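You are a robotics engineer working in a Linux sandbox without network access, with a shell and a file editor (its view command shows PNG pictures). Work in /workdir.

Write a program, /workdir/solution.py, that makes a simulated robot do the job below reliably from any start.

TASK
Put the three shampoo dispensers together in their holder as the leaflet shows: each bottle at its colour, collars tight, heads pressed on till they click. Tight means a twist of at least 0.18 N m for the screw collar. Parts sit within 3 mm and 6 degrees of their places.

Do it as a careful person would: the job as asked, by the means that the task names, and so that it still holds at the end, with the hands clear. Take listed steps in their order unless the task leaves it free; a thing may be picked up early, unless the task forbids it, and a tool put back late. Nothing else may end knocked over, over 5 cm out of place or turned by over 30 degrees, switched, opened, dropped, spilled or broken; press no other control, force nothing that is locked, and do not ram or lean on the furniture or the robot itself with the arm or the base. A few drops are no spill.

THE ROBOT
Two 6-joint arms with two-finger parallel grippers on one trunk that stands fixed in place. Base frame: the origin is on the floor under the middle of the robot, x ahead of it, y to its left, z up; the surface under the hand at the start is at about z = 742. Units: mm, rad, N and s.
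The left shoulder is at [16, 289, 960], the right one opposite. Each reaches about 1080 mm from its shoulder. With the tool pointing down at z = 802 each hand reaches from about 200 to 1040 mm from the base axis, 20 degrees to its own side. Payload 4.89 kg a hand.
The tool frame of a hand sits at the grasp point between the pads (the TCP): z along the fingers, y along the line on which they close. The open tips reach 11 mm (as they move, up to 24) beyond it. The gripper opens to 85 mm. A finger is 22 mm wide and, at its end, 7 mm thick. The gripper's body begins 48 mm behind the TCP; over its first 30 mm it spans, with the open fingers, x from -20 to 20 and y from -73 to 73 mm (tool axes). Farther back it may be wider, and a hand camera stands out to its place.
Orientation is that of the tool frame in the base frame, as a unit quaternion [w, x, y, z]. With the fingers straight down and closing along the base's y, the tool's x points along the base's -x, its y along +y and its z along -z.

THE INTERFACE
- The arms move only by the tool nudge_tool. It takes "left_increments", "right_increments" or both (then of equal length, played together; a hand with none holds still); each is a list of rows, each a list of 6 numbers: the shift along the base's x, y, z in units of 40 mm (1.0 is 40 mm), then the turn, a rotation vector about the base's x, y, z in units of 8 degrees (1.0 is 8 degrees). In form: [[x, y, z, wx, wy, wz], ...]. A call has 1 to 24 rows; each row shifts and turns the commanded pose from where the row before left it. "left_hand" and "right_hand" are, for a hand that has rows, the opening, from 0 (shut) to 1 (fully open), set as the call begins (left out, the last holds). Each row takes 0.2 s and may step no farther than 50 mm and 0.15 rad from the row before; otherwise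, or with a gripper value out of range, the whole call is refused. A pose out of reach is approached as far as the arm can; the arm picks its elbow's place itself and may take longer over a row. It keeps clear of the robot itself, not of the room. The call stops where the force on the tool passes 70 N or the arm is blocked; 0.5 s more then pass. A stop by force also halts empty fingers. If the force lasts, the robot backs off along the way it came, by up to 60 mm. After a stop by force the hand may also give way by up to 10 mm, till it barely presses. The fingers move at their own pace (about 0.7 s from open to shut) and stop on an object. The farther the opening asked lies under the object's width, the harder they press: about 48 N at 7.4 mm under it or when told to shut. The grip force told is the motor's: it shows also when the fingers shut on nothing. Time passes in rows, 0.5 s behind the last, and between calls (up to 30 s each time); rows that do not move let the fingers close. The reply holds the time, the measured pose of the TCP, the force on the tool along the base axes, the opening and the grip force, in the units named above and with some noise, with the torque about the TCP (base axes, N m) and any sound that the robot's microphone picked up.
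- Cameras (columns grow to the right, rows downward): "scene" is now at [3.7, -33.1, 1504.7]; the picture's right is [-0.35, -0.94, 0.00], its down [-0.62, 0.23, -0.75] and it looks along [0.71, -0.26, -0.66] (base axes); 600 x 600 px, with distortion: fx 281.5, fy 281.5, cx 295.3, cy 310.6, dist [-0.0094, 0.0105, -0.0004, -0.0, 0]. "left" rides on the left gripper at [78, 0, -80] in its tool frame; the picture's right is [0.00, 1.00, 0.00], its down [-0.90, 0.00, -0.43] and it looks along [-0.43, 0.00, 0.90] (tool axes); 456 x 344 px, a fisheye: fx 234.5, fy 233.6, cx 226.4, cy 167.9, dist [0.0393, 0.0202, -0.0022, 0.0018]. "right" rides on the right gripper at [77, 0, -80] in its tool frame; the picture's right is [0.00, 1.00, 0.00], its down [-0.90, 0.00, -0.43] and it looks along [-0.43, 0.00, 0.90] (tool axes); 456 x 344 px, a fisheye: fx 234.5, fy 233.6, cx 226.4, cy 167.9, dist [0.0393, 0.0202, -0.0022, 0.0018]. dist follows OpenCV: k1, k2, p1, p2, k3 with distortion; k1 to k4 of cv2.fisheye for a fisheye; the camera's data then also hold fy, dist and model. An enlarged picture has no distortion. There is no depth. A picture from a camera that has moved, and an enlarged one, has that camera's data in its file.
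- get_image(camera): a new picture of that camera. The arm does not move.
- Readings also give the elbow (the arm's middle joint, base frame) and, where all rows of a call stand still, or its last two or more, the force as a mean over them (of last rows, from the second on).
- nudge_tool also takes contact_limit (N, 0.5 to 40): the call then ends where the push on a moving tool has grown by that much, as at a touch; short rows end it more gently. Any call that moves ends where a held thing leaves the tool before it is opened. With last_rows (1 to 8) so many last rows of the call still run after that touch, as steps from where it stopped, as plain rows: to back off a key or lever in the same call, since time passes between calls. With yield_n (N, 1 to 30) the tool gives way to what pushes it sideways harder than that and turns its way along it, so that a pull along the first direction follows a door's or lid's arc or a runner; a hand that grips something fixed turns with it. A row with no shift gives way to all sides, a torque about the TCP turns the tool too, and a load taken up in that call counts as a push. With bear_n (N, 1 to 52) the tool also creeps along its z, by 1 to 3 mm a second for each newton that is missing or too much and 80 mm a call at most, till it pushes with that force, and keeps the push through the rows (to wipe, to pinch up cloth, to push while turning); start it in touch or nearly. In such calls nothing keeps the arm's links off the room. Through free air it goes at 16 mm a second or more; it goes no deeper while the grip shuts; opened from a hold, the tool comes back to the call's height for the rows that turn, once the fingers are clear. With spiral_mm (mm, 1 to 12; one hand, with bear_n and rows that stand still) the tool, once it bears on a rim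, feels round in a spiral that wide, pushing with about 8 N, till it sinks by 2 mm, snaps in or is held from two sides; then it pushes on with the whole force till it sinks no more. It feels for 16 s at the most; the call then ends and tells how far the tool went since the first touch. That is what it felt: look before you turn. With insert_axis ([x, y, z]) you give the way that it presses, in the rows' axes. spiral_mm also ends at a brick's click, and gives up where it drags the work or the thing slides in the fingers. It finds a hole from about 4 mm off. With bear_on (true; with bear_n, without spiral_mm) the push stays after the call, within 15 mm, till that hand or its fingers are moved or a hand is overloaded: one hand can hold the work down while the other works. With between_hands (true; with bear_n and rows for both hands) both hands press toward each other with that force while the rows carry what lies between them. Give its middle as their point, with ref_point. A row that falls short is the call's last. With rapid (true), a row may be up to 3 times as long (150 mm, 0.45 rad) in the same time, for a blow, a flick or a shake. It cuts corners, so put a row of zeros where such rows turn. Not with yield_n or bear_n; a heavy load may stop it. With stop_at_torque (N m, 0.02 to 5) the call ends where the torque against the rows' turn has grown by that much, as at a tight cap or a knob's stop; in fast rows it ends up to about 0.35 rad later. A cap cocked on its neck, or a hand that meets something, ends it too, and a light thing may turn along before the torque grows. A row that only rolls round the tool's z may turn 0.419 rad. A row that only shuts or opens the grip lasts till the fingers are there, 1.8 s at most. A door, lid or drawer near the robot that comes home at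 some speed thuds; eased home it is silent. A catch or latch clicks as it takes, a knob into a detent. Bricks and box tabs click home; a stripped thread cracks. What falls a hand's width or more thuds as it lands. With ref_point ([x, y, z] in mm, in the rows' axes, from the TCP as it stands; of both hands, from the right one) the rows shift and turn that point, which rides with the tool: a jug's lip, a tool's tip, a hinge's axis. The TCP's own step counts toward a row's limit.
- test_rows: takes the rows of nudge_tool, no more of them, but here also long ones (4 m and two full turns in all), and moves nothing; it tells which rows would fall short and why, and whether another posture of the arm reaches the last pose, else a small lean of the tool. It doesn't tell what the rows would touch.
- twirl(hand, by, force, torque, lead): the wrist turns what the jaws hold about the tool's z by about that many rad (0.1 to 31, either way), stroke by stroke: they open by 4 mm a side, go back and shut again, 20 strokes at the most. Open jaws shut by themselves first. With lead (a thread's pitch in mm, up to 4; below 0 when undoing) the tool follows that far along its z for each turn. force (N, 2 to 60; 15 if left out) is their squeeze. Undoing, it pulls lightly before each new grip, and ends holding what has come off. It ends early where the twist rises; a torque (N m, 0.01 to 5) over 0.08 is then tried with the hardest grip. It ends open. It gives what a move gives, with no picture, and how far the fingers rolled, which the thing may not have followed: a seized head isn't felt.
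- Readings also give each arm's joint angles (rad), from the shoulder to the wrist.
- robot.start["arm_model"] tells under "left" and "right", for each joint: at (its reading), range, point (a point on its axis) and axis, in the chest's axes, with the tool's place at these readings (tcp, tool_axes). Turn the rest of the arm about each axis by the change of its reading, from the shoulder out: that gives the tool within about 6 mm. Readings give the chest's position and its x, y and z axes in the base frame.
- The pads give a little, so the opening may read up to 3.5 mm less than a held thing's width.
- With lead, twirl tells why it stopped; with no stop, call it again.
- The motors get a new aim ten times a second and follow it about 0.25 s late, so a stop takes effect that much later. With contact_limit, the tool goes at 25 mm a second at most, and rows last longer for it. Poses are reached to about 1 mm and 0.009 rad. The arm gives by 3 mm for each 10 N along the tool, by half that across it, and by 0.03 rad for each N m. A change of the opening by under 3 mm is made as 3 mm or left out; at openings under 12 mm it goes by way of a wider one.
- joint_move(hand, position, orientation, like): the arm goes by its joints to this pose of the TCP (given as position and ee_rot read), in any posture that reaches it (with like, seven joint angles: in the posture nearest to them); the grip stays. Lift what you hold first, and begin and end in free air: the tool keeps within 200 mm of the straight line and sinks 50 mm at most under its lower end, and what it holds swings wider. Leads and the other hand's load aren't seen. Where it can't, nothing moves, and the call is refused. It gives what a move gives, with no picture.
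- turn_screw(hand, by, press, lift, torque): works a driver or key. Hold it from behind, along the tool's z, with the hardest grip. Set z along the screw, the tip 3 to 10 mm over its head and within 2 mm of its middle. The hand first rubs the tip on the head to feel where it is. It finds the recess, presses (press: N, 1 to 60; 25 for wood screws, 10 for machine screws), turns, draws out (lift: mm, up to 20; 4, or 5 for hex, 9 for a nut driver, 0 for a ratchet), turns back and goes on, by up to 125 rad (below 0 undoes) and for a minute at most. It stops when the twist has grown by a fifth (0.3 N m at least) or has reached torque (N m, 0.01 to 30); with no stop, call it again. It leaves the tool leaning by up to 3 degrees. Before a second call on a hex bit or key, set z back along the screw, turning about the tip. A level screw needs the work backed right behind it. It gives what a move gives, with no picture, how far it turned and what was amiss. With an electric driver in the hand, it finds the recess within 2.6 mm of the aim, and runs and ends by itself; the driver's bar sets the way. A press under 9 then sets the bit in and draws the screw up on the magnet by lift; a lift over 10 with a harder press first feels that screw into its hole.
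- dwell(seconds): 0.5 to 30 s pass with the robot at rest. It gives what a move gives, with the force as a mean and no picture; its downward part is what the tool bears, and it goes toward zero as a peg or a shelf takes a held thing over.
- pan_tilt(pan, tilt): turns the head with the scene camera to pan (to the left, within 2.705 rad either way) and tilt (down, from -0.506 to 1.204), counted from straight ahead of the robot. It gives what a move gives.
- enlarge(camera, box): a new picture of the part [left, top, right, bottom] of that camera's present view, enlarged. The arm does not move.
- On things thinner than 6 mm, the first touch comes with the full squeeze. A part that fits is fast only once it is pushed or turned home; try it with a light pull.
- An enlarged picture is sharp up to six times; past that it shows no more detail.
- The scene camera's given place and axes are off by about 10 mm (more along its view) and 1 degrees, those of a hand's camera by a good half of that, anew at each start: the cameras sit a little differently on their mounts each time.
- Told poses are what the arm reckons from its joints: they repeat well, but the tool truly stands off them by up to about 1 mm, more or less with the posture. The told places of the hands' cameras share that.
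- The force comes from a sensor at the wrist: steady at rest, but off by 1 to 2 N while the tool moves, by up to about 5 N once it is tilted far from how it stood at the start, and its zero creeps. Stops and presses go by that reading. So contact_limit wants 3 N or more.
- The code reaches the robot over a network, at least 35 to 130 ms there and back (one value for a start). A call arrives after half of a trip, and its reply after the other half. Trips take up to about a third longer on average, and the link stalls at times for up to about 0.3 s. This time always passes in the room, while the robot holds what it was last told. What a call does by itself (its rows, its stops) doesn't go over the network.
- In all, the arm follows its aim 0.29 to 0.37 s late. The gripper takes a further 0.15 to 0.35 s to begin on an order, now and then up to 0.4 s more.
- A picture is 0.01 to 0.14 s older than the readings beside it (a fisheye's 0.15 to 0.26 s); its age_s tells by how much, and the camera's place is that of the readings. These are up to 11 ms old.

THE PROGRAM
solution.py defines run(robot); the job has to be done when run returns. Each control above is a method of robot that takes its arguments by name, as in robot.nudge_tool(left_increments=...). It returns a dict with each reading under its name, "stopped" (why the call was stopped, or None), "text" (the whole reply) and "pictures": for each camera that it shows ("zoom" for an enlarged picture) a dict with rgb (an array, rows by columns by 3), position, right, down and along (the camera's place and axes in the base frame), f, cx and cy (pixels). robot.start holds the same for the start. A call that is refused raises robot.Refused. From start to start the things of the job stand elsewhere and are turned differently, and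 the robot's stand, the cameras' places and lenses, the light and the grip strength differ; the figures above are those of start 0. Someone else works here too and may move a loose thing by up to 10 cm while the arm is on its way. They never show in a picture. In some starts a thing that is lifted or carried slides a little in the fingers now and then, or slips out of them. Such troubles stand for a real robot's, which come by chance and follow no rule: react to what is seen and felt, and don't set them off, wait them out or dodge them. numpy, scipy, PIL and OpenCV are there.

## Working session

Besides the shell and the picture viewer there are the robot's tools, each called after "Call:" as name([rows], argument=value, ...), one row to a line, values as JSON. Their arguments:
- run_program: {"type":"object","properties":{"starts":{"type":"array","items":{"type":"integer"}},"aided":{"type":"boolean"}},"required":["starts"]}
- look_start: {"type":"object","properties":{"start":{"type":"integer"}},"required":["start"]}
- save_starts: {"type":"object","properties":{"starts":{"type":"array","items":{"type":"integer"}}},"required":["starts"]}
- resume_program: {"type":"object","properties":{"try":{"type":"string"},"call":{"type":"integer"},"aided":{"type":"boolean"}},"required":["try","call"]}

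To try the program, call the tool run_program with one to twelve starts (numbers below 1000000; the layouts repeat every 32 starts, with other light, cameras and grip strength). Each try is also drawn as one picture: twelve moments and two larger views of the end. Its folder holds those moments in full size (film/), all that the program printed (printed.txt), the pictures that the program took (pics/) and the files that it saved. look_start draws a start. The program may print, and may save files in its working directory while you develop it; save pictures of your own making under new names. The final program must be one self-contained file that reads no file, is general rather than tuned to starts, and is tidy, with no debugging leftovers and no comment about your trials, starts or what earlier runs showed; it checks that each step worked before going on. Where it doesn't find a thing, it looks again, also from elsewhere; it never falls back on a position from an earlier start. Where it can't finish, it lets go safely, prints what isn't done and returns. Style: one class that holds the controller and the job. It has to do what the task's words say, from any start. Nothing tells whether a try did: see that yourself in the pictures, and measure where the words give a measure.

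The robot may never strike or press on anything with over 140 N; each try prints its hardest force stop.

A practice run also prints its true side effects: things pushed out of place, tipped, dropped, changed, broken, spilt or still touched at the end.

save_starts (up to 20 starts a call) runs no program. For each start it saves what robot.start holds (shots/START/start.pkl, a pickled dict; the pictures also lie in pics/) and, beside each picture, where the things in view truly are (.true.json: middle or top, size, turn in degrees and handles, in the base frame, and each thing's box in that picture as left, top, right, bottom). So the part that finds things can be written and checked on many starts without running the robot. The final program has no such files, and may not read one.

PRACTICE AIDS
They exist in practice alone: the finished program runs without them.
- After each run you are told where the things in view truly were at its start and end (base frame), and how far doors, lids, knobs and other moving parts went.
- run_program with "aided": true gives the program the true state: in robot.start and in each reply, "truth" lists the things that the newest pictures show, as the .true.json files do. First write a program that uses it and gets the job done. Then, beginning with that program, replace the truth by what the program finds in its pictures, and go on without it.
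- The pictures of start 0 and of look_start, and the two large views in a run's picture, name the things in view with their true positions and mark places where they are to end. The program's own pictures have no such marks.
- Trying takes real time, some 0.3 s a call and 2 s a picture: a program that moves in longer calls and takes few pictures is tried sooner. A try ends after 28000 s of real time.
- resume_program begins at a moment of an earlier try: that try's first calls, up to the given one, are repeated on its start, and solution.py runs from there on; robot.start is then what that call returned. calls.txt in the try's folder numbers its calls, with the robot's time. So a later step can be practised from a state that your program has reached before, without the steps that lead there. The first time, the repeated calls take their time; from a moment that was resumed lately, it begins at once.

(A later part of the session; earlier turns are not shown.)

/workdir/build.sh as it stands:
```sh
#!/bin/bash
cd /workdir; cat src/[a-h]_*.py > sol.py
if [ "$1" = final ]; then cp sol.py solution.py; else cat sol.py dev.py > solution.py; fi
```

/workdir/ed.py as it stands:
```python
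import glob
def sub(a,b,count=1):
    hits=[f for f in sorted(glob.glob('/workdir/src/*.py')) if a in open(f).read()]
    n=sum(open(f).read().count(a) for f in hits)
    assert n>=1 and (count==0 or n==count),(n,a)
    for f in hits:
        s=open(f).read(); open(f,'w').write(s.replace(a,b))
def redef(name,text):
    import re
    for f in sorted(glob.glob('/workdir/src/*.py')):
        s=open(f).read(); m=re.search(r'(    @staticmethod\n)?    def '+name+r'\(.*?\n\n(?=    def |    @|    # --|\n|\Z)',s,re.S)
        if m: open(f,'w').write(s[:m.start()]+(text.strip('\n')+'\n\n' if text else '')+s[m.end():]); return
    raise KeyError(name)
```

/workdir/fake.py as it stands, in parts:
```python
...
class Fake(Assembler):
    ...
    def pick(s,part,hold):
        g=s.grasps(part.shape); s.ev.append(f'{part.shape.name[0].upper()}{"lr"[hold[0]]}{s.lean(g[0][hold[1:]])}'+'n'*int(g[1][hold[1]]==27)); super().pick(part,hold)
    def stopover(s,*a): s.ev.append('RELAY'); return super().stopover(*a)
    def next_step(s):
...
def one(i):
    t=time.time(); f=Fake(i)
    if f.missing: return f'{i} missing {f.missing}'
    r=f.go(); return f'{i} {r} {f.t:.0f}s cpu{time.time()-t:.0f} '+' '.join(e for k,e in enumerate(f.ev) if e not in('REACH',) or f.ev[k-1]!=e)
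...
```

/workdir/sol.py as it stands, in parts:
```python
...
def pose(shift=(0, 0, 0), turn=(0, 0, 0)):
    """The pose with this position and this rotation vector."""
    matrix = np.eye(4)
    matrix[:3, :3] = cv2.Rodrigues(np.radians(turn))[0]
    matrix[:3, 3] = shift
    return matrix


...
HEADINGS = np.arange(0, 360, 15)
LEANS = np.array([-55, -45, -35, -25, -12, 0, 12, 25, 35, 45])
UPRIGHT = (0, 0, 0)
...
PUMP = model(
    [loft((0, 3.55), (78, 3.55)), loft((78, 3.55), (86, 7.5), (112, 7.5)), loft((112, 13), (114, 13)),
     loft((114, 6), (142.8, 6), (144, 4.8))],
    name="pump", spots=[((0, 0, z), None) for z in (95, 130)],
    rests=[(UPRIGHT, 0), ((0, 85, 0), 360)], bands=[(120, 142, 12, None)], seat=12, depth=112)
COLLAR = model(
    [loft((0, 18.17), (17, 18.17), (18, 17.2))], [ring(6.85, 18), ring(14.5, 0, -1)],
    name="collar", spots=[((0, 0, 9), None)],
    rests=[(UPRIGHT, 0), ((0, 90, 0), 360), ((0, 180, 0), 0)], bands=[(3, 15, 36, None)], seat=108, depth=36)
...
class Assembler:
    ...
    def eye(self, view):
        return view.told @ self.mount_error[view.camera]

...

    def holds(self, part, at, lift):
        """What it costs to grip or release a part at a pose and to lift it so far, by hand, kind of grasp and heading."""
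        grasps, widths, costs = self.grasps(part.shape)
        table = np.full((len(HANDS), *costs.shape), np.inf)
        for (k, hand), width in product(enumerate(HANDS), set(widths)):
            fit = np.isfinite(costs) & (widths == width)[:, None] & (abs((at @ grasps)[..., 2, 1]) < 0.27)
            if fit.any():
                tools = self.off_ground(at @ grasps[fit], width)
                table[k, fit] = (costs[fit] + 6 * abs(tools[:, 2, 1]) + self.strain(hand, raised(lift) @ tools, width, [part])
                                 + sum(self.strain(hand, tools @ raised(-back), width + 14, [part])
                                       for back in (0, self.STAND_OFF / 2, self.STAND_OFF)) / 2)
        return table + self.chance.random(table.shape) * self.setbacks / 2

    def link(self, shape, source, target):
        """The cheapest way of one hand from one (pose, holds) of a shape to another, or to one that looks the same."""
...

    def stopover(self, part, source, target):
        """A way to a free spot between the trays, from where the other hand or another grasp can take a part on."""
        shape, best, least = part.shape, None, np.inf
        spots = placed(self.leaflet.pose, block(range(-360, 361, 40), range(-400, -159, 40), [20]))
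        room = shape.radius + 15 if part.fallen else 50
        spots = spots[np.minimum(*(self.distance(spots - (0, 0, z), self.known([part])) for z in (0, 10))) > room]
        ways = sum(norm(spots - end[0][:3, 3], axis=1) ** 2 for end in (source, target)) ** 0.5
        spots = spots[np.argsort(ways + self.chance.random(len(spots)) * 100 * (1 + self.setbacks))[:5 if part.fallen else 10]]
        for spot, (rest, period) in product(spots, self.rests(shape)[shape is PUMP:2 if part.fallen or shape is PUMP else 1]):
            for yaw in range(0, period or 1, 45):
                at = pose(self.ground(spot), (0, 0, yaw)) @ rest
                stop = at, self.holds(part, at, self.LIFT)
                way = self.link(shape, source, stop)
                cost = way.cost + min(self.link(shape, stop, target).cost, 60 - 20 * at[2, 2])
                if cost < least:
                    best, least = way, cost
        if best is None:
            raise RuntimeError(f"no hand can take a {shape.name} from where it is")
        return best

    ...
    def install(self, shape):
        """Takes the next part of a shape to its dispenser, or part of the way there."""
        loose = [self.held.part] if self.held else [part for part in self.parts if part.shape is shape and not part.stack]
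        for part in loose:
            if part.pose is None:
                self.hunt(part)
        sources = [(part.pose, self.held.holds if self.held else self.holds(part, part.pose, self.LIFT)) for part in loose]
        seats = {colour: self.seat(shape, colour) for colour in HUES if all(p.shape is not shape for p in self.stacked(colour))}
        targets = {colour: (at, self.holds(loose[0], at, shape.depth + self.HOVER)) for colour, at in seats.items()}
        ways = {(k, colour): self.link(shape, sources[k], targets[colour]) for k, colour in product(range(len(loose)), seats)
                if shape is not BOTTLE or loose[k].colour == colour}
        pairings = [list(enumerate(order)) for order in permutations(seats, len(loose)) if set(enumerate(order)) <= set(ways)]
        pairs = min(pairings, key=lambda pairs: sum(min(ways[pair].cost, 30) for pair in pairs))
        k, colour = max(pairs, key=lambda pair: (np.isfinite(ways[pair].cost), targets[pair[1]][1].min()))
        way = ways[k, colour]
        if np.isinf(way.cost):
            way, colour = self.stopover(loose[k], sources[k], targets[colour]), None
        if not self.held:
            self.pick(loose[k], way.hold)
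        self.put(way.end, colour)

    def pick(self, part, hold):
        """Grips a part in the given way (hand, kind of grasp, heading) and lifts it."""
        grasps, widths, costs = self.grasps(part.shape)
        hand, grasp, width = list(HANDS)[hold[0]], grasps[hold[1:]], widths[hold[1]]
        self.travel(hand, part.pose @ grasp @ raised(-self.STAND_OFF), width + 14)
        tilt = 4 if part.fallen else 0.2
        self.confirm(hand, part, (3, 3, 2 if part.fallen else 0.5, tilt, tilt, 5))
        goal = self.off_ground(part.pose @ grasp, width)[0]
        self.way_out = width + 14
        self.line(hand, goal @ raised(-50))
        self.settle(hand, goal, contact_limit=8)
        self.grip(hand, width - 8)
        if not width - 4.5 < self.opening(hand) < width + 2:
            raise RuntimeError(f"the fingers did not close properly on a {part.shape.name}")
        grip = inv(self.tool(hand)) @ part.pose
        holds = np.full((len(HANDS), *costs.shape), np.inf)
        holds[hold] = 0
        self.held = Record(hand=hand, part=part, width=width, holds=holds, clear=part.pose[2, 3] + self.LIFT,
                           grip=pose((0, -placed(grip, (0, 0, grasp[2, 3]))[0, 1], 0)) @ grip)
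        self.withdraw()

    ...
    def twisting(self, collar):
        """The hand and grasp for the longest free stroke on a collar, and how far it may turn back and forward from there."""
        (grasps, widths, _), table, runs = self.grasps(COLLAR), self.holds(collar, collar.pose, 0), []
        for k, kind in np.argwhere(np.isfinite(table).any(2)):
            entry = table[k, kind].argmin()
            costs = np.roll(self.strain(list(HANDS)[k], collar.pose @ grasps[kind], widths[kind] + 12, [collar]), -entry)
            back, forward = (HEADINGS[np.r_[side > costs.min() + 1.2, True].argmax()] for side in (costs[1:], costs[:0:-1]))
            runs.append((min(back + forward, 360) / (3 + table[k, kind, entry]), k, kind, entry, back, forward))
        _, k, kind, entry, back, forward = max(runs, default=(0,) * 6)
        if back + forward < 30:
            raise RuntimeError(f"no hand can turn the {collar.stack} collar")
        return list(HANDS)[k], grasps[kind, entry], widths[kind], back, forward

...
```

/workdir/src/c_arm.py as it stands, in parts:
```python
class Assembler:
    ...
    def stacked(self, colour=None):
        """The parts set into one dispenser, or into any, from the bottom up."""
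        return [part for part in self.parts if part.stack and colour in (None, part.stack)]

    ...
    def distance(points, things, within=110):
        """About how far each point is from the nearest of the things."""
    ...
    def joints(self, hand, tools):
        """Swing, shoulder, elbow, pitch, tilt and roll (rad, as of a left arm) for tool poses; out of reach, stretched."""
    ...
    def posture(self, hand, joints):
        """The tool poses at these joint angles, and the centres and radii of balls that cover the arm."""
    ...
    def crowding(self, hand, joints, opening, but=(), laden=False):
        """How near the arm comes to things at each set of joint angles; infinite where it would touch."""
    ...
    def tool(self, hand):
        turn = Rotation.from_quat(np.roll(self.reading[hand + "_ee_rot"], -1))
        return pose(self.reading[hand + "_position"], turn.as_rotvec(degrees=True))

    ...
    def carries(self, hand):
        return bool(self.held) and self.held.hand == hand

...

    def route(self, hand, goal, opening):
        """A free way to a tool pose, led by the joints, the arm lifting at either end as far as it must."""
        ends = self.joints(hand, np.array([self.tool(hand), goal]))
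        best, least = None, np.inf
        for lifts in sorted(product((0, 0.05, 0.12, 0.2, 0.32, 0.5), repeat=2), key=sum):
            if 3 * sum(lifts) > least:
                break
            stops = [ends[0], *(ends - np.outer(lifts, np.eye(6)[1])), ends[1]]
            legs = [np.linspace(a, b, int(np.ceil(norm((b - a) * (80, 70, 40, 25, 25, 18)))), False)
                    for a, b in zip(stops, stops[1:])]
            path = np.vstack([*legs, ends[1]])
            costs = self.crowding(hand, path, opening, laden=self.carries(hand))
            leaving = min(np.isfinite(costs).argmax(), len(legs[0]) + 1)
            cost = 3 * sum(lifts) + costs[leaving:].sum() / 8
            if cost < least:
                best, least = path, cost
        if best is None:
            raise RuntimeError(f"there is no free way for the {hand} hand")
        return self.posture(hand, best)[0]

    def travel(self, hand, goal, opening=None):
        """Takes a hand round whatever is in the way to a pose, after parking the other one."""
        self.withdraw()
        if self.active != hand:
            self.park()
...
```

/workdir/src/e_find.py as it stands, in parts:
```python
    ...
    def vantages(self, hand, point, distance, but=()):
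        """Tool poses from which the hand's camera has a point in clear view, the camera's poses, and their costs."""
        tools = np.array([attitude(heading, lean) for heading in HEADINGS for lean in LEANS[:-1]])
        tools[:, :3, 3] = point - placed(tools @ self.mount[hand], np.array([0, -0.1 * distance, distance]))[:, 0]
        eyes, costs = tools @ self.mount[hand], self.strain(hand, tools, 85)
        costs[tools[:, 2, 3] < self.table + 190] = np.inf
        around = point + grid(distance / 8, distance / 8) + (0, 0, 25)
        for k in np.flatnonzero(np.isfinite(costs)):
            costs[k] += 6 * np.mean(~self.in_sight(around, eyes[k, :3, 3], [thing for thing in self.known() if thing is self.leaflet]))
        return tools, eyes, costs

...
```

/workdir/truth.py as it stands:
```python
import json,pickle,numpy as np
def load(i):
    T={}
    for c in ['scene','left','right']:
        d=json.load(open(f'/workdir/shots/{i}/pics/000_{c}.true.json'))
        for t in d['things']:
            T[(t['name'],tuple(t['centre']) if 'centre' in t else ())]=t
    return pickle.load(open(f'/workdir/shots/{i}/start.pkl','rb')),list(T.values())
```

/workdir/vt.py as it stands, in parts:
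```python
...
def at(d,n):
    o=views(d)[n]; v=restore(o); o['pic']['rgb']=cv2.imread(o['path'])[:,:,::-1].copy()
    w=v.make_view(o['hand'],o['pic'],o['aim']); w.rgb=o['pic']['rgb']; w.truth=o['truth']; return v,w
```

```bash
cd /workdir && export OMP_NUM_THREADS=1 OPENBLAS_NUM_THREADS=1; python - <<'E'
from ed import *
sub("0, 12, 25, 35, 45])","0, 12, 25, 35, 45, 55, 65])")
sub("for lean in LEANS[:-1]])","for lean in LEANS[LEANS < 40]])")
redef('route','''
    def route(self, hand, goal, opening):
        """A free way to a tool pose, led by the joints; the arm lifts at either end and swings aside as far as it must."""
        ends = self.joints(hand, np.array([self.tool(hand), goal]))
        best, least, (swing, shoulder) = None, np.inf, np.eye(6)[:2]
        heights = (0, 0.05, 0.12, 0.2, 0.32, 0.5)
        for *lifts, aside in sorted(product(heights, heights, (0, -0.12, -0.25, 0.15)), key=lambda way: norm(way, 1)):
            detour = 3 * (sum(lifts) + abs(aside))
            if detour > least:
                break
            first, last = ends - np.outer(lifts, shoulder)
            stops = [ends[0], first, (first + last) / 2 + aside * swing, last, ends[1]]
            legs = [np.linspace(a, b, int(np.ceil(norm((b - a) * (80, 70, 40, 25, 25, 18)))), False)
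                    for a, b in zip(stops, stops[1:])]
            path = np.vstack([*legs, ends[1]])
            costs = self.crowding(hand, path, opening, laden=self.carries(hand))
            leaving = min(np.isfinite(costs).argmax(), len(legs[0]) + 1)
            cost = detour + costs[leaving:].sum() / 8
            if cost < least:
                best, least = path, cost
        if best is None:
            raise RuntimeError(f"there is no free way for the {hand} hand")
        return self.posture(hand, best)[0]
''')
sub('''    def holds(self, part, at, lift):
        """What it costs to grip or release a part at a pose and to lift it so far, by hand, kind of grasp and heading."""
        grasps, widths, costs = self.grasps(part.shape)
''','''    def lift(self, shape, at):
        """How far straight over a pose a part is free: more for a pump in a bottle, less for a part on top of one."""
        in_holder = self.distance(np.r_[at[:2, 3], self.table][None], [self.holder])[0] < -30 and at[2, 2] > 0.9
        return shape.depth + self.HOVER if in_holder else self.LIFT

    def holds(self, part, at):
        """What it costs to take or to leave a part at a pose, by hand, kind of grasp and heading."""
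        (grasps, widths, costs), lift = self.grasps(part.shape), 0 if part.stack and part.shape is COLLAR else self.lift(part.shape, at)
''')
sub("self.holds(part, at, self.LIFT)","self.holds(part, at)")
sub("self.holds(part, part.pose, self.LIFT)","self.holds(part, part.pose)")
sub("self.holds(loose[0], at, shape.depth + self.HOVER)","self.holds(loose[0], at)")
sub("self.holds(collar, collar.pose, 0)","self.holds(collar, collar.pose)")
sub("clear=part.pose[2, 3] + self.LIFT,","clear=part.pose[2, 3] + self.lift(part.shape, part.pose),")
sub('''        way = ways[k, colour]
        if np.isinf(way.cost):
            way, colour = self.stopover(loose[k], sources[k], targets[colour]), None
        if not self.held:
            self.pick(loose[k], way.hold)
''','''        part, way = loose[k], ways[k, colour]
        if np.isinf(way.cost) and shape is PUMP and not self.held:
            part, way = self.stand_in(sources[k], targets[colour]) or (part, way)
        if np.isinf(way.cost):
            way, colour = self.stopover(part, sources[k], targets[colour]), None
        if not self.held:
            self.pick(part, way.hold)
''')
sub('''    def stopover(self''','''    def stand_in(self, source, target):
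        """A pump in a bottle that can go on to the target and make room for the one at the source, and its way."""
        for pump in [part for part in self.stacked() if part.shape is PUMP and self.stacked(part.stack)[-1] is part]:
            stop = pump.pose, self.holds(pump, pump.pose)
            way = self.link(PUMP, stop, target)
            if np.isfinite(way.cost + self.link(PUMP, source, stop).cost):
                return pump, way
        return None

    def stopover(self''')
sub('''        grip = inv(self.tool(hand)) @ part.pose
        holds =''','''        grip, part.stack, part.fast = inv(self.tool(hand)) @ part.pose, None, False
        holds =''')
s=open('fake.py').read().replace("    def stopover(s","    def stand_in(s,*a): s.ev.append('STANDIN'); return super().stand_in(*a)\n    def stopover(s");open('fake.py','w').write(s)
E
./build.sh; python fake.py 5 6 17 22 26 15 21 2
```

```text
5 ok 612s cpu10 Bl12 Bl12 Bl12 Pl55 Pr12 REACH Pr0 Cr-35 Tr35/60 Cr12 Tr25/150 Cr0 Tr0/330 Hl25 Hl12 Hl45
6 ok 547s cpu10 Br0 Br0 Br12 Pr-12 Pr-12 Pr-25 Cr-25 Tr0/315 Cl0 Tl0/330 Cl0 Tl0/330 Hl25 Hl0 Hl0
17 ok 592s cpu11 Br0 Br-35n Br-12 Pl25 Pl12 REACH Pl25 REACH Cl25 Tl35/75 Cl12 Tl25/135 Cl-12 Tl0/330 Hl25 Hl35 Hl12
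22 ok 565s cpu17 Bl0 Bl0 Bl0 Pl45 STANDIN RELAY Pr-45 Pr12 Pr35 Cr12 Tr25/135 Cr0 Tr0/315 Cr0 Tr0/330 Hr25 Hr0 Hr0
26 ok 750s cpu15 Bl25 Bl25 Bl25 STANDIN RELAY Pr25 Pr55 Pr-35 Pr12 REACH Cr-35 Tr45/105 Cr45 Tr45/30 Cr12 Tr45/150 Hr35 Hr25 Hl35
15 ok 618s cpu11 Br-25n Br12 Br0 Pl12 Pl25 Pl35 Cl-35 Tl35/75 Cl-25 Tl25/120 Cl12 Tl35/150 Hl12 Hl25 Hl35
21 ok 587s cpu9 Br0 Br12 Br0 Pr0 Pr25 Pl0 Cl25 Tl25/75 Cl12 Tl12/150 Cl0 Tl0/315 Hl12 Hl35 Hl0
2 ok 597s cpu23 Br0 Br0 Br0 Pr0 Pr12 Pr0 Cr-12 Tr0/315 Cr-25 Tr0/330 Cr0 Tr0/330 Hr12 RELAY Hl12 Hl25 RELAY Hl12 Hl-45
```

Call:
run_program(starts=[1,2,5,9,15,17,26,27], aided=true)

```text
start 1: the program ran to its end; ended at 78 s after 42 calls; force stops 0; side effects: none; picture: runs/018_start1/film.png
truly, at the start (base frame, mm): bottle holder middle [903.0, 106.0, 754.0], turned 109.0 degrees; pink pump bottle middle [889.0, -146.0, 800.0], turned 108.0 degrees; dip pump middle [752.0, 299.0, 810.0], turned 103.0 degrees; blue pump bottle middle [959.0, -242.0, 800.0], turned 97.0 degrees; dip pump middle [734.0, 372.0, 810.0], turned 103.0 degrees; yellow pump bottle middle [1041.0, -114.0, 800.0], turned 113.0 degrees; dip pump middle [717.0, 445.0, 810.0], turned 103.0 degrees; screw collar middle [834.0, 319.0, 747.0], turned -77.0 degrees; pump head middle [918.0, 339.0, 749.0], turned 103.0 degrees; screw collar middle [817.0, 392.0, 747.0], turned -77.0 degrees; pump head middle [901.0, 412.0, 749.0], turned 103.0 degrees; screw collar middle [800.0, 465.0, 747.0], turned -77.0 degrees; pump head middle [883.0, 485.0, 749.0], turned 103.0 degrees; dispenser leaflet middle [623.0, 54.0, 867.0], turned 103.0 degrees; pink ribbon drawer middle [499.0, -523.0, 1032.0], slid to 0.0 (shut 0.0, open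 117.0)
truly, at the end (base frame, mm): bottle holder middle [903.0, 106.0, 754.0], turned 109.0 degrees; pink pump bottle middle [889.0, -146.0, 800.0], turned 108.0 degrees; dip pump middle [752.0, 299.0, 810.0], turned 103.0 degrees; blue pump bottle middle [959.0, -242.0, 800.0], turned 97.0 degrees; dip pump middle [734.0, 372.0, 810.0], turned 103.0 degrees; yellow pump bottle middle [1041.0, -114.0, 800.0], turned 113.0 degrees; dip pump middle [717.0, 445.0, 810.0], turned 103.0 degrees; screw collar middle [834.0, 319.0, 747.0], turned -77.0 degrees; pump head middle [918.0, 339.0, 749.0], turned 103.0 degrees; screw collar middle [817.0, 392.0, 747.0], turned -77.0 degrees; pump head middle [901.0, 412.0, 749.0], turned 103.0 degrees; screw collar middle [800.0, 465.0, 747.0], turned -77.0 degrees; pump head middle [883.0, 485.0, 749.0], turned 103.0 degrees; pink ribbon drawer middle [499.0, -523.0, 1032.0], slid to 0.0 (shut 0.0, open 117.0); red ribbon drawer middle [368.0, -555.0, 1032.0], slid to 0.0 (shut 0.0, open 117.0)
truly, parts that move: pink ribbon drawer slides from 0 (shut) to 117 (open) mm: 0 at the start, 0 to 0 on the way, 0 at the end; red ribbon drawer slides from 0 (shut) to 117 (open) mm: 0 at the start, 0 to 0 on the way, 0 at the end
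Giving up: the right hand was held up on its way.

start 2: the program ran to its end; ended at 15 s after 11 calls; force stops 0; side effects: none; picture: runs/018_start2/film.png
truly, at the start (base frame, mm): bottle holder middle [792.0, -215.0, 765.0], turned 87.0 degrees; pink pump bottle middle [678.0, -448.0, 811.0], turned 81.0 degrees; dip pump middle [745.0, 2.0, 821.0], turned 80.0 degrees; blue pump bottle middle [697.0, -566.0, 811.0], turned 70.0 degrees; dip pump middle [759.0, 76.0, 821.0], turned 80.0 degrees; yellow pump bottle middle [828.0, -488.0, 811.0], turned 86.0 degrees; dip pump middle [772.0, 150.0, 821.0], turned 80.0 degrees; screw collar middle [829.0, -13.0, 758.0], turned -100.0 degrees; pump head middle [913.0, -28.0, 760.0], turned 80.0 degrees; screw collar middle [843.0, 61.0, 758.0], turned -100.0 degrees; pump head middle [927.0, 45.0, 760.0], turned 80.0 degrees; screw collar middle [856.0, 135.0, 758.0], turned -100.0 degrees; pump head middle [940.0, 119.0, 760.0], turned 80.0 degrees; bottle tray middle [749.0, -521.0, 752.0], turned 77.0 degrees; dispenser leaflet middle [528.0, -176.0, 877.0], turned 80.0 degrees; pump tray middle [838.0, 62.0, 774.0], turned 80.0 degrees
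truly, at the end (base frame, mm): bottle holder middle [792.0, -215.0, 765.0], turned 87.0 degrees; pink pump bottle middle [678.0, -448.0, 811.0], turned 81.0 degrees; dip pump middle [745.0, 2.0, 821.0], turned 80.0 degrees; blue pump bottle middle [697.0, -566.0, 811.0], turned 70.0 degrees; dip pump middle [759.0, 76.0, 821.0], turned 80.0 degrees; yellow pump bottle middle [828.0, -488.0, 811.0], turned 86.0 degrees; dip pump middle [772.0, 150.0, 821.0], turned 80.0 degrees; screw collar middle [829.0, -13.0, 758.0], turned -100.0 degrees; pump head middle [913.0, -28.0, 760.0], turned 80.0 degrees; screw collar middle [843.0, 61.0, 758.0], turned -100.0 degrees; pump head middle [927.0, 45.0, 760.0], turned 80.0 degrees; screw collar middle [856.0, 135.0, 758.0], turned -100.0 degrees; pump head middle [940.0, 119.0, 760.0], turned 80.0 degrees
Trying again: there is no free way for the left hand.
Trying again: there is no free way for the left hand.
Trying again: there is no free way for the left hand.
Trying again: there is no free way for the left hand.
Trying again: there is no free way for the left hand.
Trying again: there is no free way for the left hand.
Trying again: there is no free way for the left hand.
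Trying again: there is no free way for the left hand.
Giving up: there is no free way for the left hand.

start 5: the program ran to its end; ended at 1120 s after 671 calls; force stops 0; side effects: none; picture: runs/018_start5/film.png
truly, at the start (base frame, mm): bottle holder middle [869.0, 19.0, 756.0], turned -122.0 degrees; pink pump bottle middle [919.0, 289.0, 802.0], turned -84.0 degrees; dip pump middle [934.0, -202.0, 812.0], turned -93.0 degrees; blue pump bottle middle [870.0, 397.0, 802.0], turned -95.0 degrees; dip pump middle [931.0, -276.0, 812.0], turned -93.0 degrees; yellow pump bottle middle [763.0, 289.0, 802.0], turned -79.0 degrees; dip pump middle [927.0, -351.0, 812.0], turned -93.0 degrees; screw collar middle [849.0, -198.0, 749.0], turned 87.0 degrees; pump head middle [764.0, -193.0, 751.0], turned -93.0 degrees; screw collar middle [846.0, -272.0, 749.0], turned 87.0 degrees; pump head middle [760.0, -268.0, 751.0], turned -93.0 degrees; screw collar middle [842.0, -347.0, 749.0], turned 87.0 degrees; pump head middle [757.0, -343.0, 751.0], turned -93.0 degrees; bottle tray middle [832.0, 341.0, 743.0], turned -88.0 degrees; pump tray middle [851.0, -273.0, 765.0], turned -93.0 degrees
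truly, at the end (base frame, mm): bottle holder middle [869.0, 19.0, 756.0], turned -122.0 degrees; pink pump bottle middle [913.0, 89.0, 808.0], turned -122.0 degrees; dip pump middle [914.0, 89.0, 830.0], turned -160.0 degrees; blue pump bottle middle [869.0, 19.0, 808.0], turned -124.0 degrees; dip pump middle [869.0, 19.0, 830.0], turned -93.0 degrees; yellow pump bottle middle [826.0, -51.0, 808.0], turned -123.0 degrees; dip pump middle [826.0, -51.0, 830.0], turned -97.0 degrees; screw collar middle [826.0, -51.0, 866.0], turned 75.0 degrees; pump head middle [860.0, 25.0, 901.0], turned -121.0 degrees; screw collar middle [869.0, 19.0, 866.0], turned 74.0 degrees; pump head middle [905.0, 95.0, 900.0], turned -122.0 degrees; screw collar middle [913.0, 89.0, 866.0], turned 76.0 degrees; pump head middle [817.0, -45.0, 901.0], turned -122.0 degrees
Trying again: the holder was not where it had been.
Trying again: the blue dispenser does not look as it should.
Trying again: the holder was not where it had been.
Trying again: the pink head did not click.
Trying again: the pink head did not click.
Trying again: the pink head did not click.
Trying again: the pink head did not click.
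Trying again: the pink head did not click.

start 9: the program ran to its end; ended at 967 s after 585 calls; force stops 0; side effects: none; picture: runs/018_start9/film.png
truly, at the start (base frame, mm): bottle holder middle [806.0, 114.0, 753.0], turned -98.0 degrees; pink pump bottle middle [953.0, 328.0, 799.0], turned -101.0 degrees; dip pump middle [848.0, -111.0, 809.0], turned -103.0 degrees; blue pump bottle middle [938.0, 446.0, 799.0], turned -112.0 degrees; dip pump middle [832.0, -184.0, 809.0], turned -103.0 degrees; yellow pump bottle middle [805.0, 373.0, 799.0], turned -96.0 degrees; dip pump middle [815.0, -257.0, 809.0], turned -103.0 degrees; screw collar middle [765.0, -92.0, 746.0], turned 77.0 degrees; pump head middle [681.0, -73.0, 748.0], turned -103.0 degrees; screw collar middle [749.0, -165.0, 746.0], turned 77.0 degrees; pump head middle [665.0, -147.0, 748.0], turned -103.0 degrees; screw collar middle [732.0, -238.0, 746.0], turned 77.0 degrees; pump head middle [649.0, -220.0, 748.0], turned -103.0 degrees; pump tray middle [754.0, -166.0, 762.0], turned -103.0 degrees
truly, at the end (base frame, mm): bottle holder middle [806.0, 114.0, 753.0], turned -98.0 degrees; pink pump bottle middle [819.0, 195.0, 805.0], turned -98.0 degrees; dip pump middle [795.0, 33.0, 827.0], turned -98.0 degrees; blue pump bottle middle [807.0, 114.0, 805.0], turned -100.0 degrees; dip pump middle [807.0, 115.0, 827.0], turned -98.0 degrees; yellow pump bottle middle [795.0, 33.0, 805.0], turned -100.0 degrees; dip pump middle [819.0, 196.0, 827.0], turned -84.0 degrees; screw collar middle [807.0, 114.0, 863.0], turned 74.0 degrees; pump head middle [796.0, 116.0, 897.0], turned -98.0 degrees; screw collar middle [795.0, 33.0, 863.0], turned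 74.0 degrees; pump head middle [784.0, 35.0, 897.0], turned -98.0 degrees; screw collar middle [819.0, 195.0, 863.0], turned 84.0 degrees; pump head middle [808.0, 198.0, 897.0], turned -96.0 degrees
Trying again: the pink head did not click.
Trying again: the pink head did not click.
Trying again: the pink head did not click.
Trying again: the pink head did not click.

start 15: the program ran to its end; ended at 1162 s after 728 calls; force stops 0; side effects: none; picture: runs/018_start15/film.png
truly, at the start (base frame, mm): bottle holder middle [879.0, -66.0, 763.0], turned 88.0 degrees; pink pump bottle middle [827.0, -294.0, 809.0], turned 89.0 degrees; dip pump middle [794.0, 166.0, 819.0], turned 89.0 degrees; blue pump bottle middle [862.0, -408.0, 809.0], turned 78.0 degrees; dip pump middle [796.0, 241.0, 819.0], turned 89.0 degrees; yellow pump bottle middle [981.0, -314.0, 809.0], turned 94.0 degrees; dip pump middle [798.0, 316.0, 819.0], turned 89.0 degrees; screw collar middle [879.0, 164.0, 756.0], turned -91.0 degrees; pump head middle [965.0, 162.0, 758.0], turned 89.0 degrees; screw collar middle [881.0, 239.0, 756.0], turned -91.0 degrees; pump head middle [967.0, 237.0, 758.0], turned 89.0 degrees; screw collar middle [883.0, 314.0, 756.0], turned -91.0 degrees; pump head middle [969.0, 312.0, 758.0], turned 89.0 degrees; dispenser leaflet middle [604.0, -49.0, 875.0], turned 90.0 degrees; pink ribbon drawer middle [349.0, -582.0, 1040.0], slid to 0.0 (shut 0.0, open 117.0)
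truly, at the end (base frame, mm): bottle holder middle [880.0, -67.0, 763.0], turned 88.0 degrees; pink pump bottle middle [877.0, -149.0, 815.0], turned 88.0 degrees; dip pump middle [880.0, -67.0, 837.0], turned 86.0 degrees; blue pump bottle middle [880.0, -67.0, 815.0], turned 87.0 degrees; dip pump middle [878.0, -149.0, 837.0], turned 87.0 degrees; yellow pump bottle middle [882.0, 15.0, 815.0], turned 86.0 degrees; dip pump middle [883.0, 16.0, 837.0], turned 84.0 degrees; screw collar middle [880.0, -67.0, 873.0], turned -102.0 degrees; pump head middle [889.0, -150.0, 910.0], turned 89.0 degrees; screw collar middle [877.0, -149.0, 873.0], turned -71.0 degrees; pump head middle [890.0, -67.0, 907.0], turned 89.0 degrees; screw collar middle [882.0, 15.0, 873.0], turned -103.0 degrees; pump head middle [894.0, 16.0, 906.0], turned 88.0 degrees
truly, parts that move: pink ribbon drawer slides from 0 (shut) to 117 (open) mm: 0 at the start, 0 to 0 on the way, 0 at the end
Trying again: the pink head did not click.
Trying again: the pink head did not click.
Trying again: the pink head did not click.
Trying again: the pink head did not click.
Trying again: the pink head did not click.
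Trying again: the pink head did not click.
Trying again: the pink head did not click.
Trying again: the pink head did not click.
Giving up: the pink head did not click.

start 17: the program ran to its end; ended at 24 s after 17 calls; force stops 0; side effects: none; picture: runs/018_start17/film.png
truly, at the start (base frame, mm): bottle holder middle [842.0, -80.0, 770.0], turned 97.0 degrees; pink pump bottle middle [740.0, -321.0, 816.0], turned 94.0 degrees; dip pump middle [754.0, 150.0, 826.0], turned 89.0 degrees; blue pump bottle middle [785.0, -431.0, 816.0], turned 83.0 degrees; dip pump middle [756.0, 225.0, 826.0], turned 89.0 degrees; yellow pump bottle middle [895.0, -326.0, 816.0], turned 99.0 degrees; dip pump middle [758.0, 300.0, 826.0], turned 89.0 degrees; screw collar middle [839.0, 148.0, 763.0], turned -91.0 degrees; pump head middle [925.0, 145.0, 765.0], turned 89.0 degrees; screw collar middle [841.0, 222.0, 763.0], turned -91.0 degrees; pump head middle [927.0, 220.0, 765.0], turned 89.0 degrees; screw collar middle [843.0, 297.0, 763.0], turned -91.0 degrees; pump head middle [929.0, 295.0, 765.0], turned 89.0 degrees; dispenser leaflet middle [566.0, -35.0, 882.0], turned 88.0 degrees; pump tray middle [836.0, 223.0, 779.0], turned 89.0 degrees; bottle tray middle [825.0, -376.0, 757.0], turned 90.0 degrees
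truly, at the end (base frame, mm): bottle holder middle [842.0, -80.0, 770.0], turned 97.0 degrees; pink pump bottle middle [740.0, -321.0, 816.0], turned 94.0 degrees; dip pump middle [754.0, 150.0, 826.0], turned 89.0 degrees; blue pump bottle middle [785.0, -431.0, 816.0], turned 83.0 degrees; dip pump middle [756.0, 225.0, 826.0], turned 89.0 degrees; yellow pump bottle middle [895.0, -326.0, 816.0], turned 99.0 degrees; dip pump middle [758.0, 300.0, 826.0], turned 89.0 degrees; screw collar middle [839.0, 148.0, 763.0], turned -91.0 degrees; pump head middle [925.0, 145.0, 765.0], turned 89.0 degrees; screw collar middle [841.0, 222.0, 763.0], turned -91.0 degrees; pump head middle [927.0, 220.0, 765.0], turned 89.0 degrees; screw collar middle [843.0, 297.0, 763.0], turned -91.0 degrees; pump head middle [929.0, 295.0, 765.0], turned 89.0 degrees; dispenser leaflet middle [566.0, -35.0, 882.0], turned 88.0 degrees; bottle tray middle [825.0, -376.0, 757.0], turned 90.0 degrees
Trying again: there is no free way for the left hand.
Trying again: there is no free way for the left hand.
Trying again: there is no free way for the left hand.
Trying again: there is no free way for the left hand.
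Trying again: there is no free way for the left hand.
Trying again: there is no free way for the left hand.
Trying again: there is no free way for the left hand.
Trying again: there is no free way for the left hand.
Giving up: there is no free way for the left hand.
CRASH

start 26: the program ran to its end; ended at 1270 s after 846 calls; force stops 0; side effects: none; picture: runs/018_start26/film.png
truly, at the start (base frame, mm): bottle holder middle [952.0, 15.0, 760.0], turned -116.0 degrees; pink pump bottle middle [1049.0, 266.0, 806.0], turned -97.0 degrees; dip pump middle [958.0, -207.0, 816.0], turned -103.0 degrees; blue pump bottle middle [1026.0, 383.0, 806.0], turned -108.0 degrees; dip pump middle [941.0, -280.0, 816.0], turned -103.0 degrees; yellow pump bottle middle [898.0, 300.0, 806.0], turned -92.0 degrees; dip pump middle [924.0, -353.0, 816.0], turned -103.0 degrees; screw collar middle [875.0, -187.0, 753.0], turned 77.0 degrees; pump head middle [792.0, -168.0, 755.0], turned -103.0 degrees; screw collar middle [858.0, -260.0, 753.0], turned 77.0 degrees; pump head middle [775.0, -241.0, 755.0], turned -103.0 degrees; screw collar middle [841.0, -333.0, 753.0], turned 77.0 degrees; pump head middle [758.0, -314.0, 755.0], turned -103.0 degrees
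truly, at the end (base frame, mm): bottle holder middle [952.0, 15.0, 760.0], turned -116.0 degrees; pink pump bottle middle [989.0, 88.0, 812.0], turned -119.0 degrees; dip pump middle [989.0, 89.0, 834.0], turned 126.0 degrees; blue pump bottle middle [953.0, 15.0, 812.0], turned -117.0 degrees; dip pump middle [916.0, -58.0, 834.0], turned -101.0 degrees; yellow pump bottle middle [916.0, -59.0, 812.0], turned -119.0 degrees; dip pump middle [953.0, 15.0, 834.0], turned -101.0 degrees; screw collar middle [953.0, 15.0, 870.0], turned 72.0 degrees; pump head middle [792.0, -168.0, 755.0], turned -103.0 degrees; screw collar middle [916.0, -59.0, 870.0], turned 71.0 degrees; pump head middle [944.0, 20.0, 909.0], turned -115.0 degrees; screw collar middle [989.0, 88.0, 870.0], turned 70.0 degrees; pump head middle [758.0, -314.0, 755.0], turned -103.0 degrees
Trying again: a pump is not where it was.
Trying again: the blue head did not click.
Trying again: the blue head did not click.
Trying again: the blue head did not click.
Trying again: the blue head did not click.
Trying again: the blue head did not click.
Trying again: the blue head did not click.
Trying again: the blue head did not click.
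Trying again: the blue head did not click.
Giving up: the blue head did not click.

start 27: the program ran to its end; ended at 17 s after 11 calls; force stops 0; side effects: none; picture: runs/018_start27/film.png
truly, at the start (base frame, mm): bottle holder middle [737.0, -273.0, 761.0], turned 65.0 degrees; pink pump bottle middle [643.0, -551.0, 807.0], turned 93.0 degrees; dip pump middle [721.0, -60.0, 817.0], turned 80.0 degrees; blue pump bottle middle [686.0, -662.0, 807.0], turned 82.0 degrees; dip pump middle [735.0, 14.0, 817.0], turned 80.0 degrees; yellow pump bottle middle [798.0, -558.0, 807.0], turned 98.0 degrees; dip pump middle [748.0, 88.0, 817.0], turned 80.0 degrees; screw collar middle [805.0, -75.0, 754.0], turned -100.0 degrees; pump head middle [889.0, -90.0, 756.0], turned 80.0 degrees; screw collar middle [818.0, -1.0, 754.0], turned -100.0 degrees; pump head middle [903.0, -16.0, 756.0], turned 80.0 degrees; screw collar middle [832.0, 73.0, 754.0], turned -100.0 degrees; pump head middle [916.0, 57.0, 756.0], turned 80.0 degrees; dispenser leaflet middle [504.0, -239.0, 874.0], turned 80.0 degrees; pump tray middle [813.0, 0.0, 770.0], turned 80.0 degrees
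truly, at the end (base frame, mm): bottle holder middle [737.0, -273.0, 761.0], turned 65.0 degrees; pink pump bottle middle [643.0, -551.0, 807.0], turned 93.0 degrees; dip pump middle [721.0, -60.0, 817.0], turned 80.0 degrees; blue pump bottle middle [686.0, -662.0, 807.0], turned 82.0 degrees; dip pump middle [735.0, 14.0, 817.0], turned 80.0 degrees; yellow pump bottle middle [798.0, -558.0, 807.0], turned 98.0 degrees; dip pump middle [748.0, 88.0, 817.0], turned 80.0 degrees; screw collar middle [805.0, -75.0, 754.0], turned -100.0 degrees; pump head middle [889.0, -90.0, 756.0], turned 80.0 degrees; screw collar middle [818.0, -1.0, 754.0], turned -100.0 degrees; pump head middle [903.0, -16.0, 756.0], turned 80.0 degrees; screw collar middle [832.0, 73.0, 754.0], turned -100.0 degrees; pump head middle [916.0, 57.0, 756.0], turned 80.0 degrees
Trying again: there is no free way for the left hand.
Trying again: there is no free way for the left hand.
Trying again: there is no free way for the left hand.
Trying again: there is no free way for the left hand.
Trying again: there is no free way for the left hand.
Trying again: there is no free way for the left hand.
Trying again: there is no free way for the left hand.
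Trying again: there is no free way for the left hand.
Giving up: there is no free way for the left hand.
```

```bash
cd /workdir; ls; wc -l src/*.py; cat build.sh; cat lg; cat ed.py; cat vt.py
```

```text
a.txt
b.txt
base.py
build.sh
cal.pkl
cal0.py
dev.py
dims.json
dims.py
ed.py
exp.py
fake.py
lg
mont.py
old
ortho.py
pics
pr.sh
runs
shots
sol.py
solution.py
src
start0
t.py
truth.py
v
view011.py
vt.py
  112 src/a_head.py
   57 src/b_shapes.py
  281 src/c_arm.py
  192 src/d_vision.py
  130 src/e_find.py
  372 src/f_job.py
 1144 total
#!/bin/bash
cd /workdir; cat src/[a-h]_*.py > sol.py
if [ "$1" = final ]; then cp sol.py solution.py; else cat sol.py dev.py > solution.py; fi
#!/bin/bash
# lg run start from to [grep -v pattern]
awk -v a=$3 -v b=$4 '$1+0>=a && $1+0<=b' runs/$(printf %03d $1)_start$2/log.txt | grep -v "${5:-^$}" | sed 's/  */ /g; s/\[ /[/g; s/\. / /g; s/\.\]/]/g; s/ \]/]/g' | cut -c1-${W:-230}
import glob
def sub(a,b,count=1):
    hits=[f for f in sorted(glob.glob('/workdir/src/*.py')) if a in open(f).read()]
    n=sum(open(f).read().count(a) for f in hits)
    assert n>=1 and (count==0 or n==count),(n,a)
    for f in hits:
        s=open(f).read(); open(f,'w').write(s.replace(a,b))
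def redef(name,text):
    import re
    for f in sorted(glob.glob('/workdir/src/*.py')):
        s=open(f).read(); m=re.search(r'(    @staticmethod\n)?    def '+name+r'\(.*?\n\n(?=    def |    @|    # --|\n|\Z)',s,re.S)
        if m: open(f,'w').write(s[:m.start()]+(text.strip('\n')+'\n\n' if text else '')+s[m.end():]); return
    raise KeyError(name)
import pickle,sys,time,json
from sol import *
np.set_printoptions(precision=2,suppress=True,linewidth=200)
def V():
    return Assembler(Record(start=pickle.load(open('/workdir/shots/0/start.pkl','rb'))))
def mkview(v,o):
    h=o['hand']
    if h!='scene': v.reading.update({h+'_position':o['pos'],h+'_ee_rot':Rotation.from_matrix(o['R']).as_quat(scalar_first=True),h+'_gripper_width':o['w']})
    w=v.make_view(h,o['pic'],o.get('aim')); w.rgb=o['pic']['rgb']; return w
def thing(t):
    n=t['name']
    sh={'bottle holder':HOLDER,'dip pump':PUMP,'screw collar':COLLAR,'pump head':HEAD,'bottle tray':TRAY,'pump tray':TRAY,'dispenser leaflet':LEAFLET}.get(n,BOTTLE if n.endswith('pump bottle') else None)
    if not sh: return None
    T=pose([*t['centre'][:2],t['foot_top_z'][0]],(0,0,t['yaw']))
    if sh is HEAD: T=T@spun(-90)@pose((-10.5,0,0))
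    return Assembler.new(sh,n.split()[0] if sh is BOTTLE else 'white' if sh.name in('pump','head') else 'black',T)
def draw(v,w,things,k=2):
    im=cv2.resize(w.rgb[:,:,::-1],None,fx=k,fy=k,interpolation=cv2.INTER_CUBIC)
    for t in things:
        if t.pose is None: continue
        P,A,L,sh=v.seen_edges([t],w)
        if not len(P): continue
        off,sure,_=v.match(w,P,A,0.2)
        for u,s in zip((v.project(w,P)+.5)*k-.5,sure): cv2.circle(im,(int(u[0]*16),int(u[1]*16)),12,(0,255,0) if s>.5 else (0,0,255),-1,cv2.LINE_AA,4)
    return im
def mont(ims,cols,name='v/m.png'):
    ims=list(ims)
    while len(ims)%cols: ims.append(ims[0]*0)
    cv2.imwrite(name,np.vstack([np.hstack(ims[i:i+cols]) for i in range(0,len(ims),cols)]))

import glob,os,sol
def restore(st,v=None):
    v=v or V(); v.reading.update(st['reading']); v.table=st['table']; v.mount_error=dict(st['err'])
    fixed=[v.holder,v.leaflet,*v.trays,*v.parts]
    for t,(n,c,P,stack,fallen) in zip(fixed,st['things']): t.pose,t.stack,t.fallen=P,stack,fallen
    v.fixtures=[v.new(getattr(sol,n),at=P) for n,c,P,_,_ in st['things'][len(fixed):]]
    if st.get('held'): h,i,g=st['held']; v.held=Record(hand=h,part=v.parts[i],grip=g)
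    v.home=st.get('home',{}); v.active=st.get('active')
    return v
def state(d,n): return restore(pickle.load(open(f'{d}/state{n}.pkl','rb')))
def views(d):
    f=open(d+'/views.pkl','rb'); out={}; pics=sorted(glob.glob(d+'/pics/*zoom.png'),key=lambda p:int(os.path.basename(p).split('_')[0]))
    for p in pics:
        try: o=pickle.load(f)
        except EOFError: break
        o['path']=p; out[o['n']]=o
    return out
def at(d,n):
    o=views(d)[n]; v=restore(o); o['pic']['rgb']=cv2.imread(o['path'])[:,:,::-1].copy()
    w=v.make_view(o['hand'],o['pic'],o['aim']); w.rgb=o['pic']['rgb']; w.truth=o['truth']; return v,w
```

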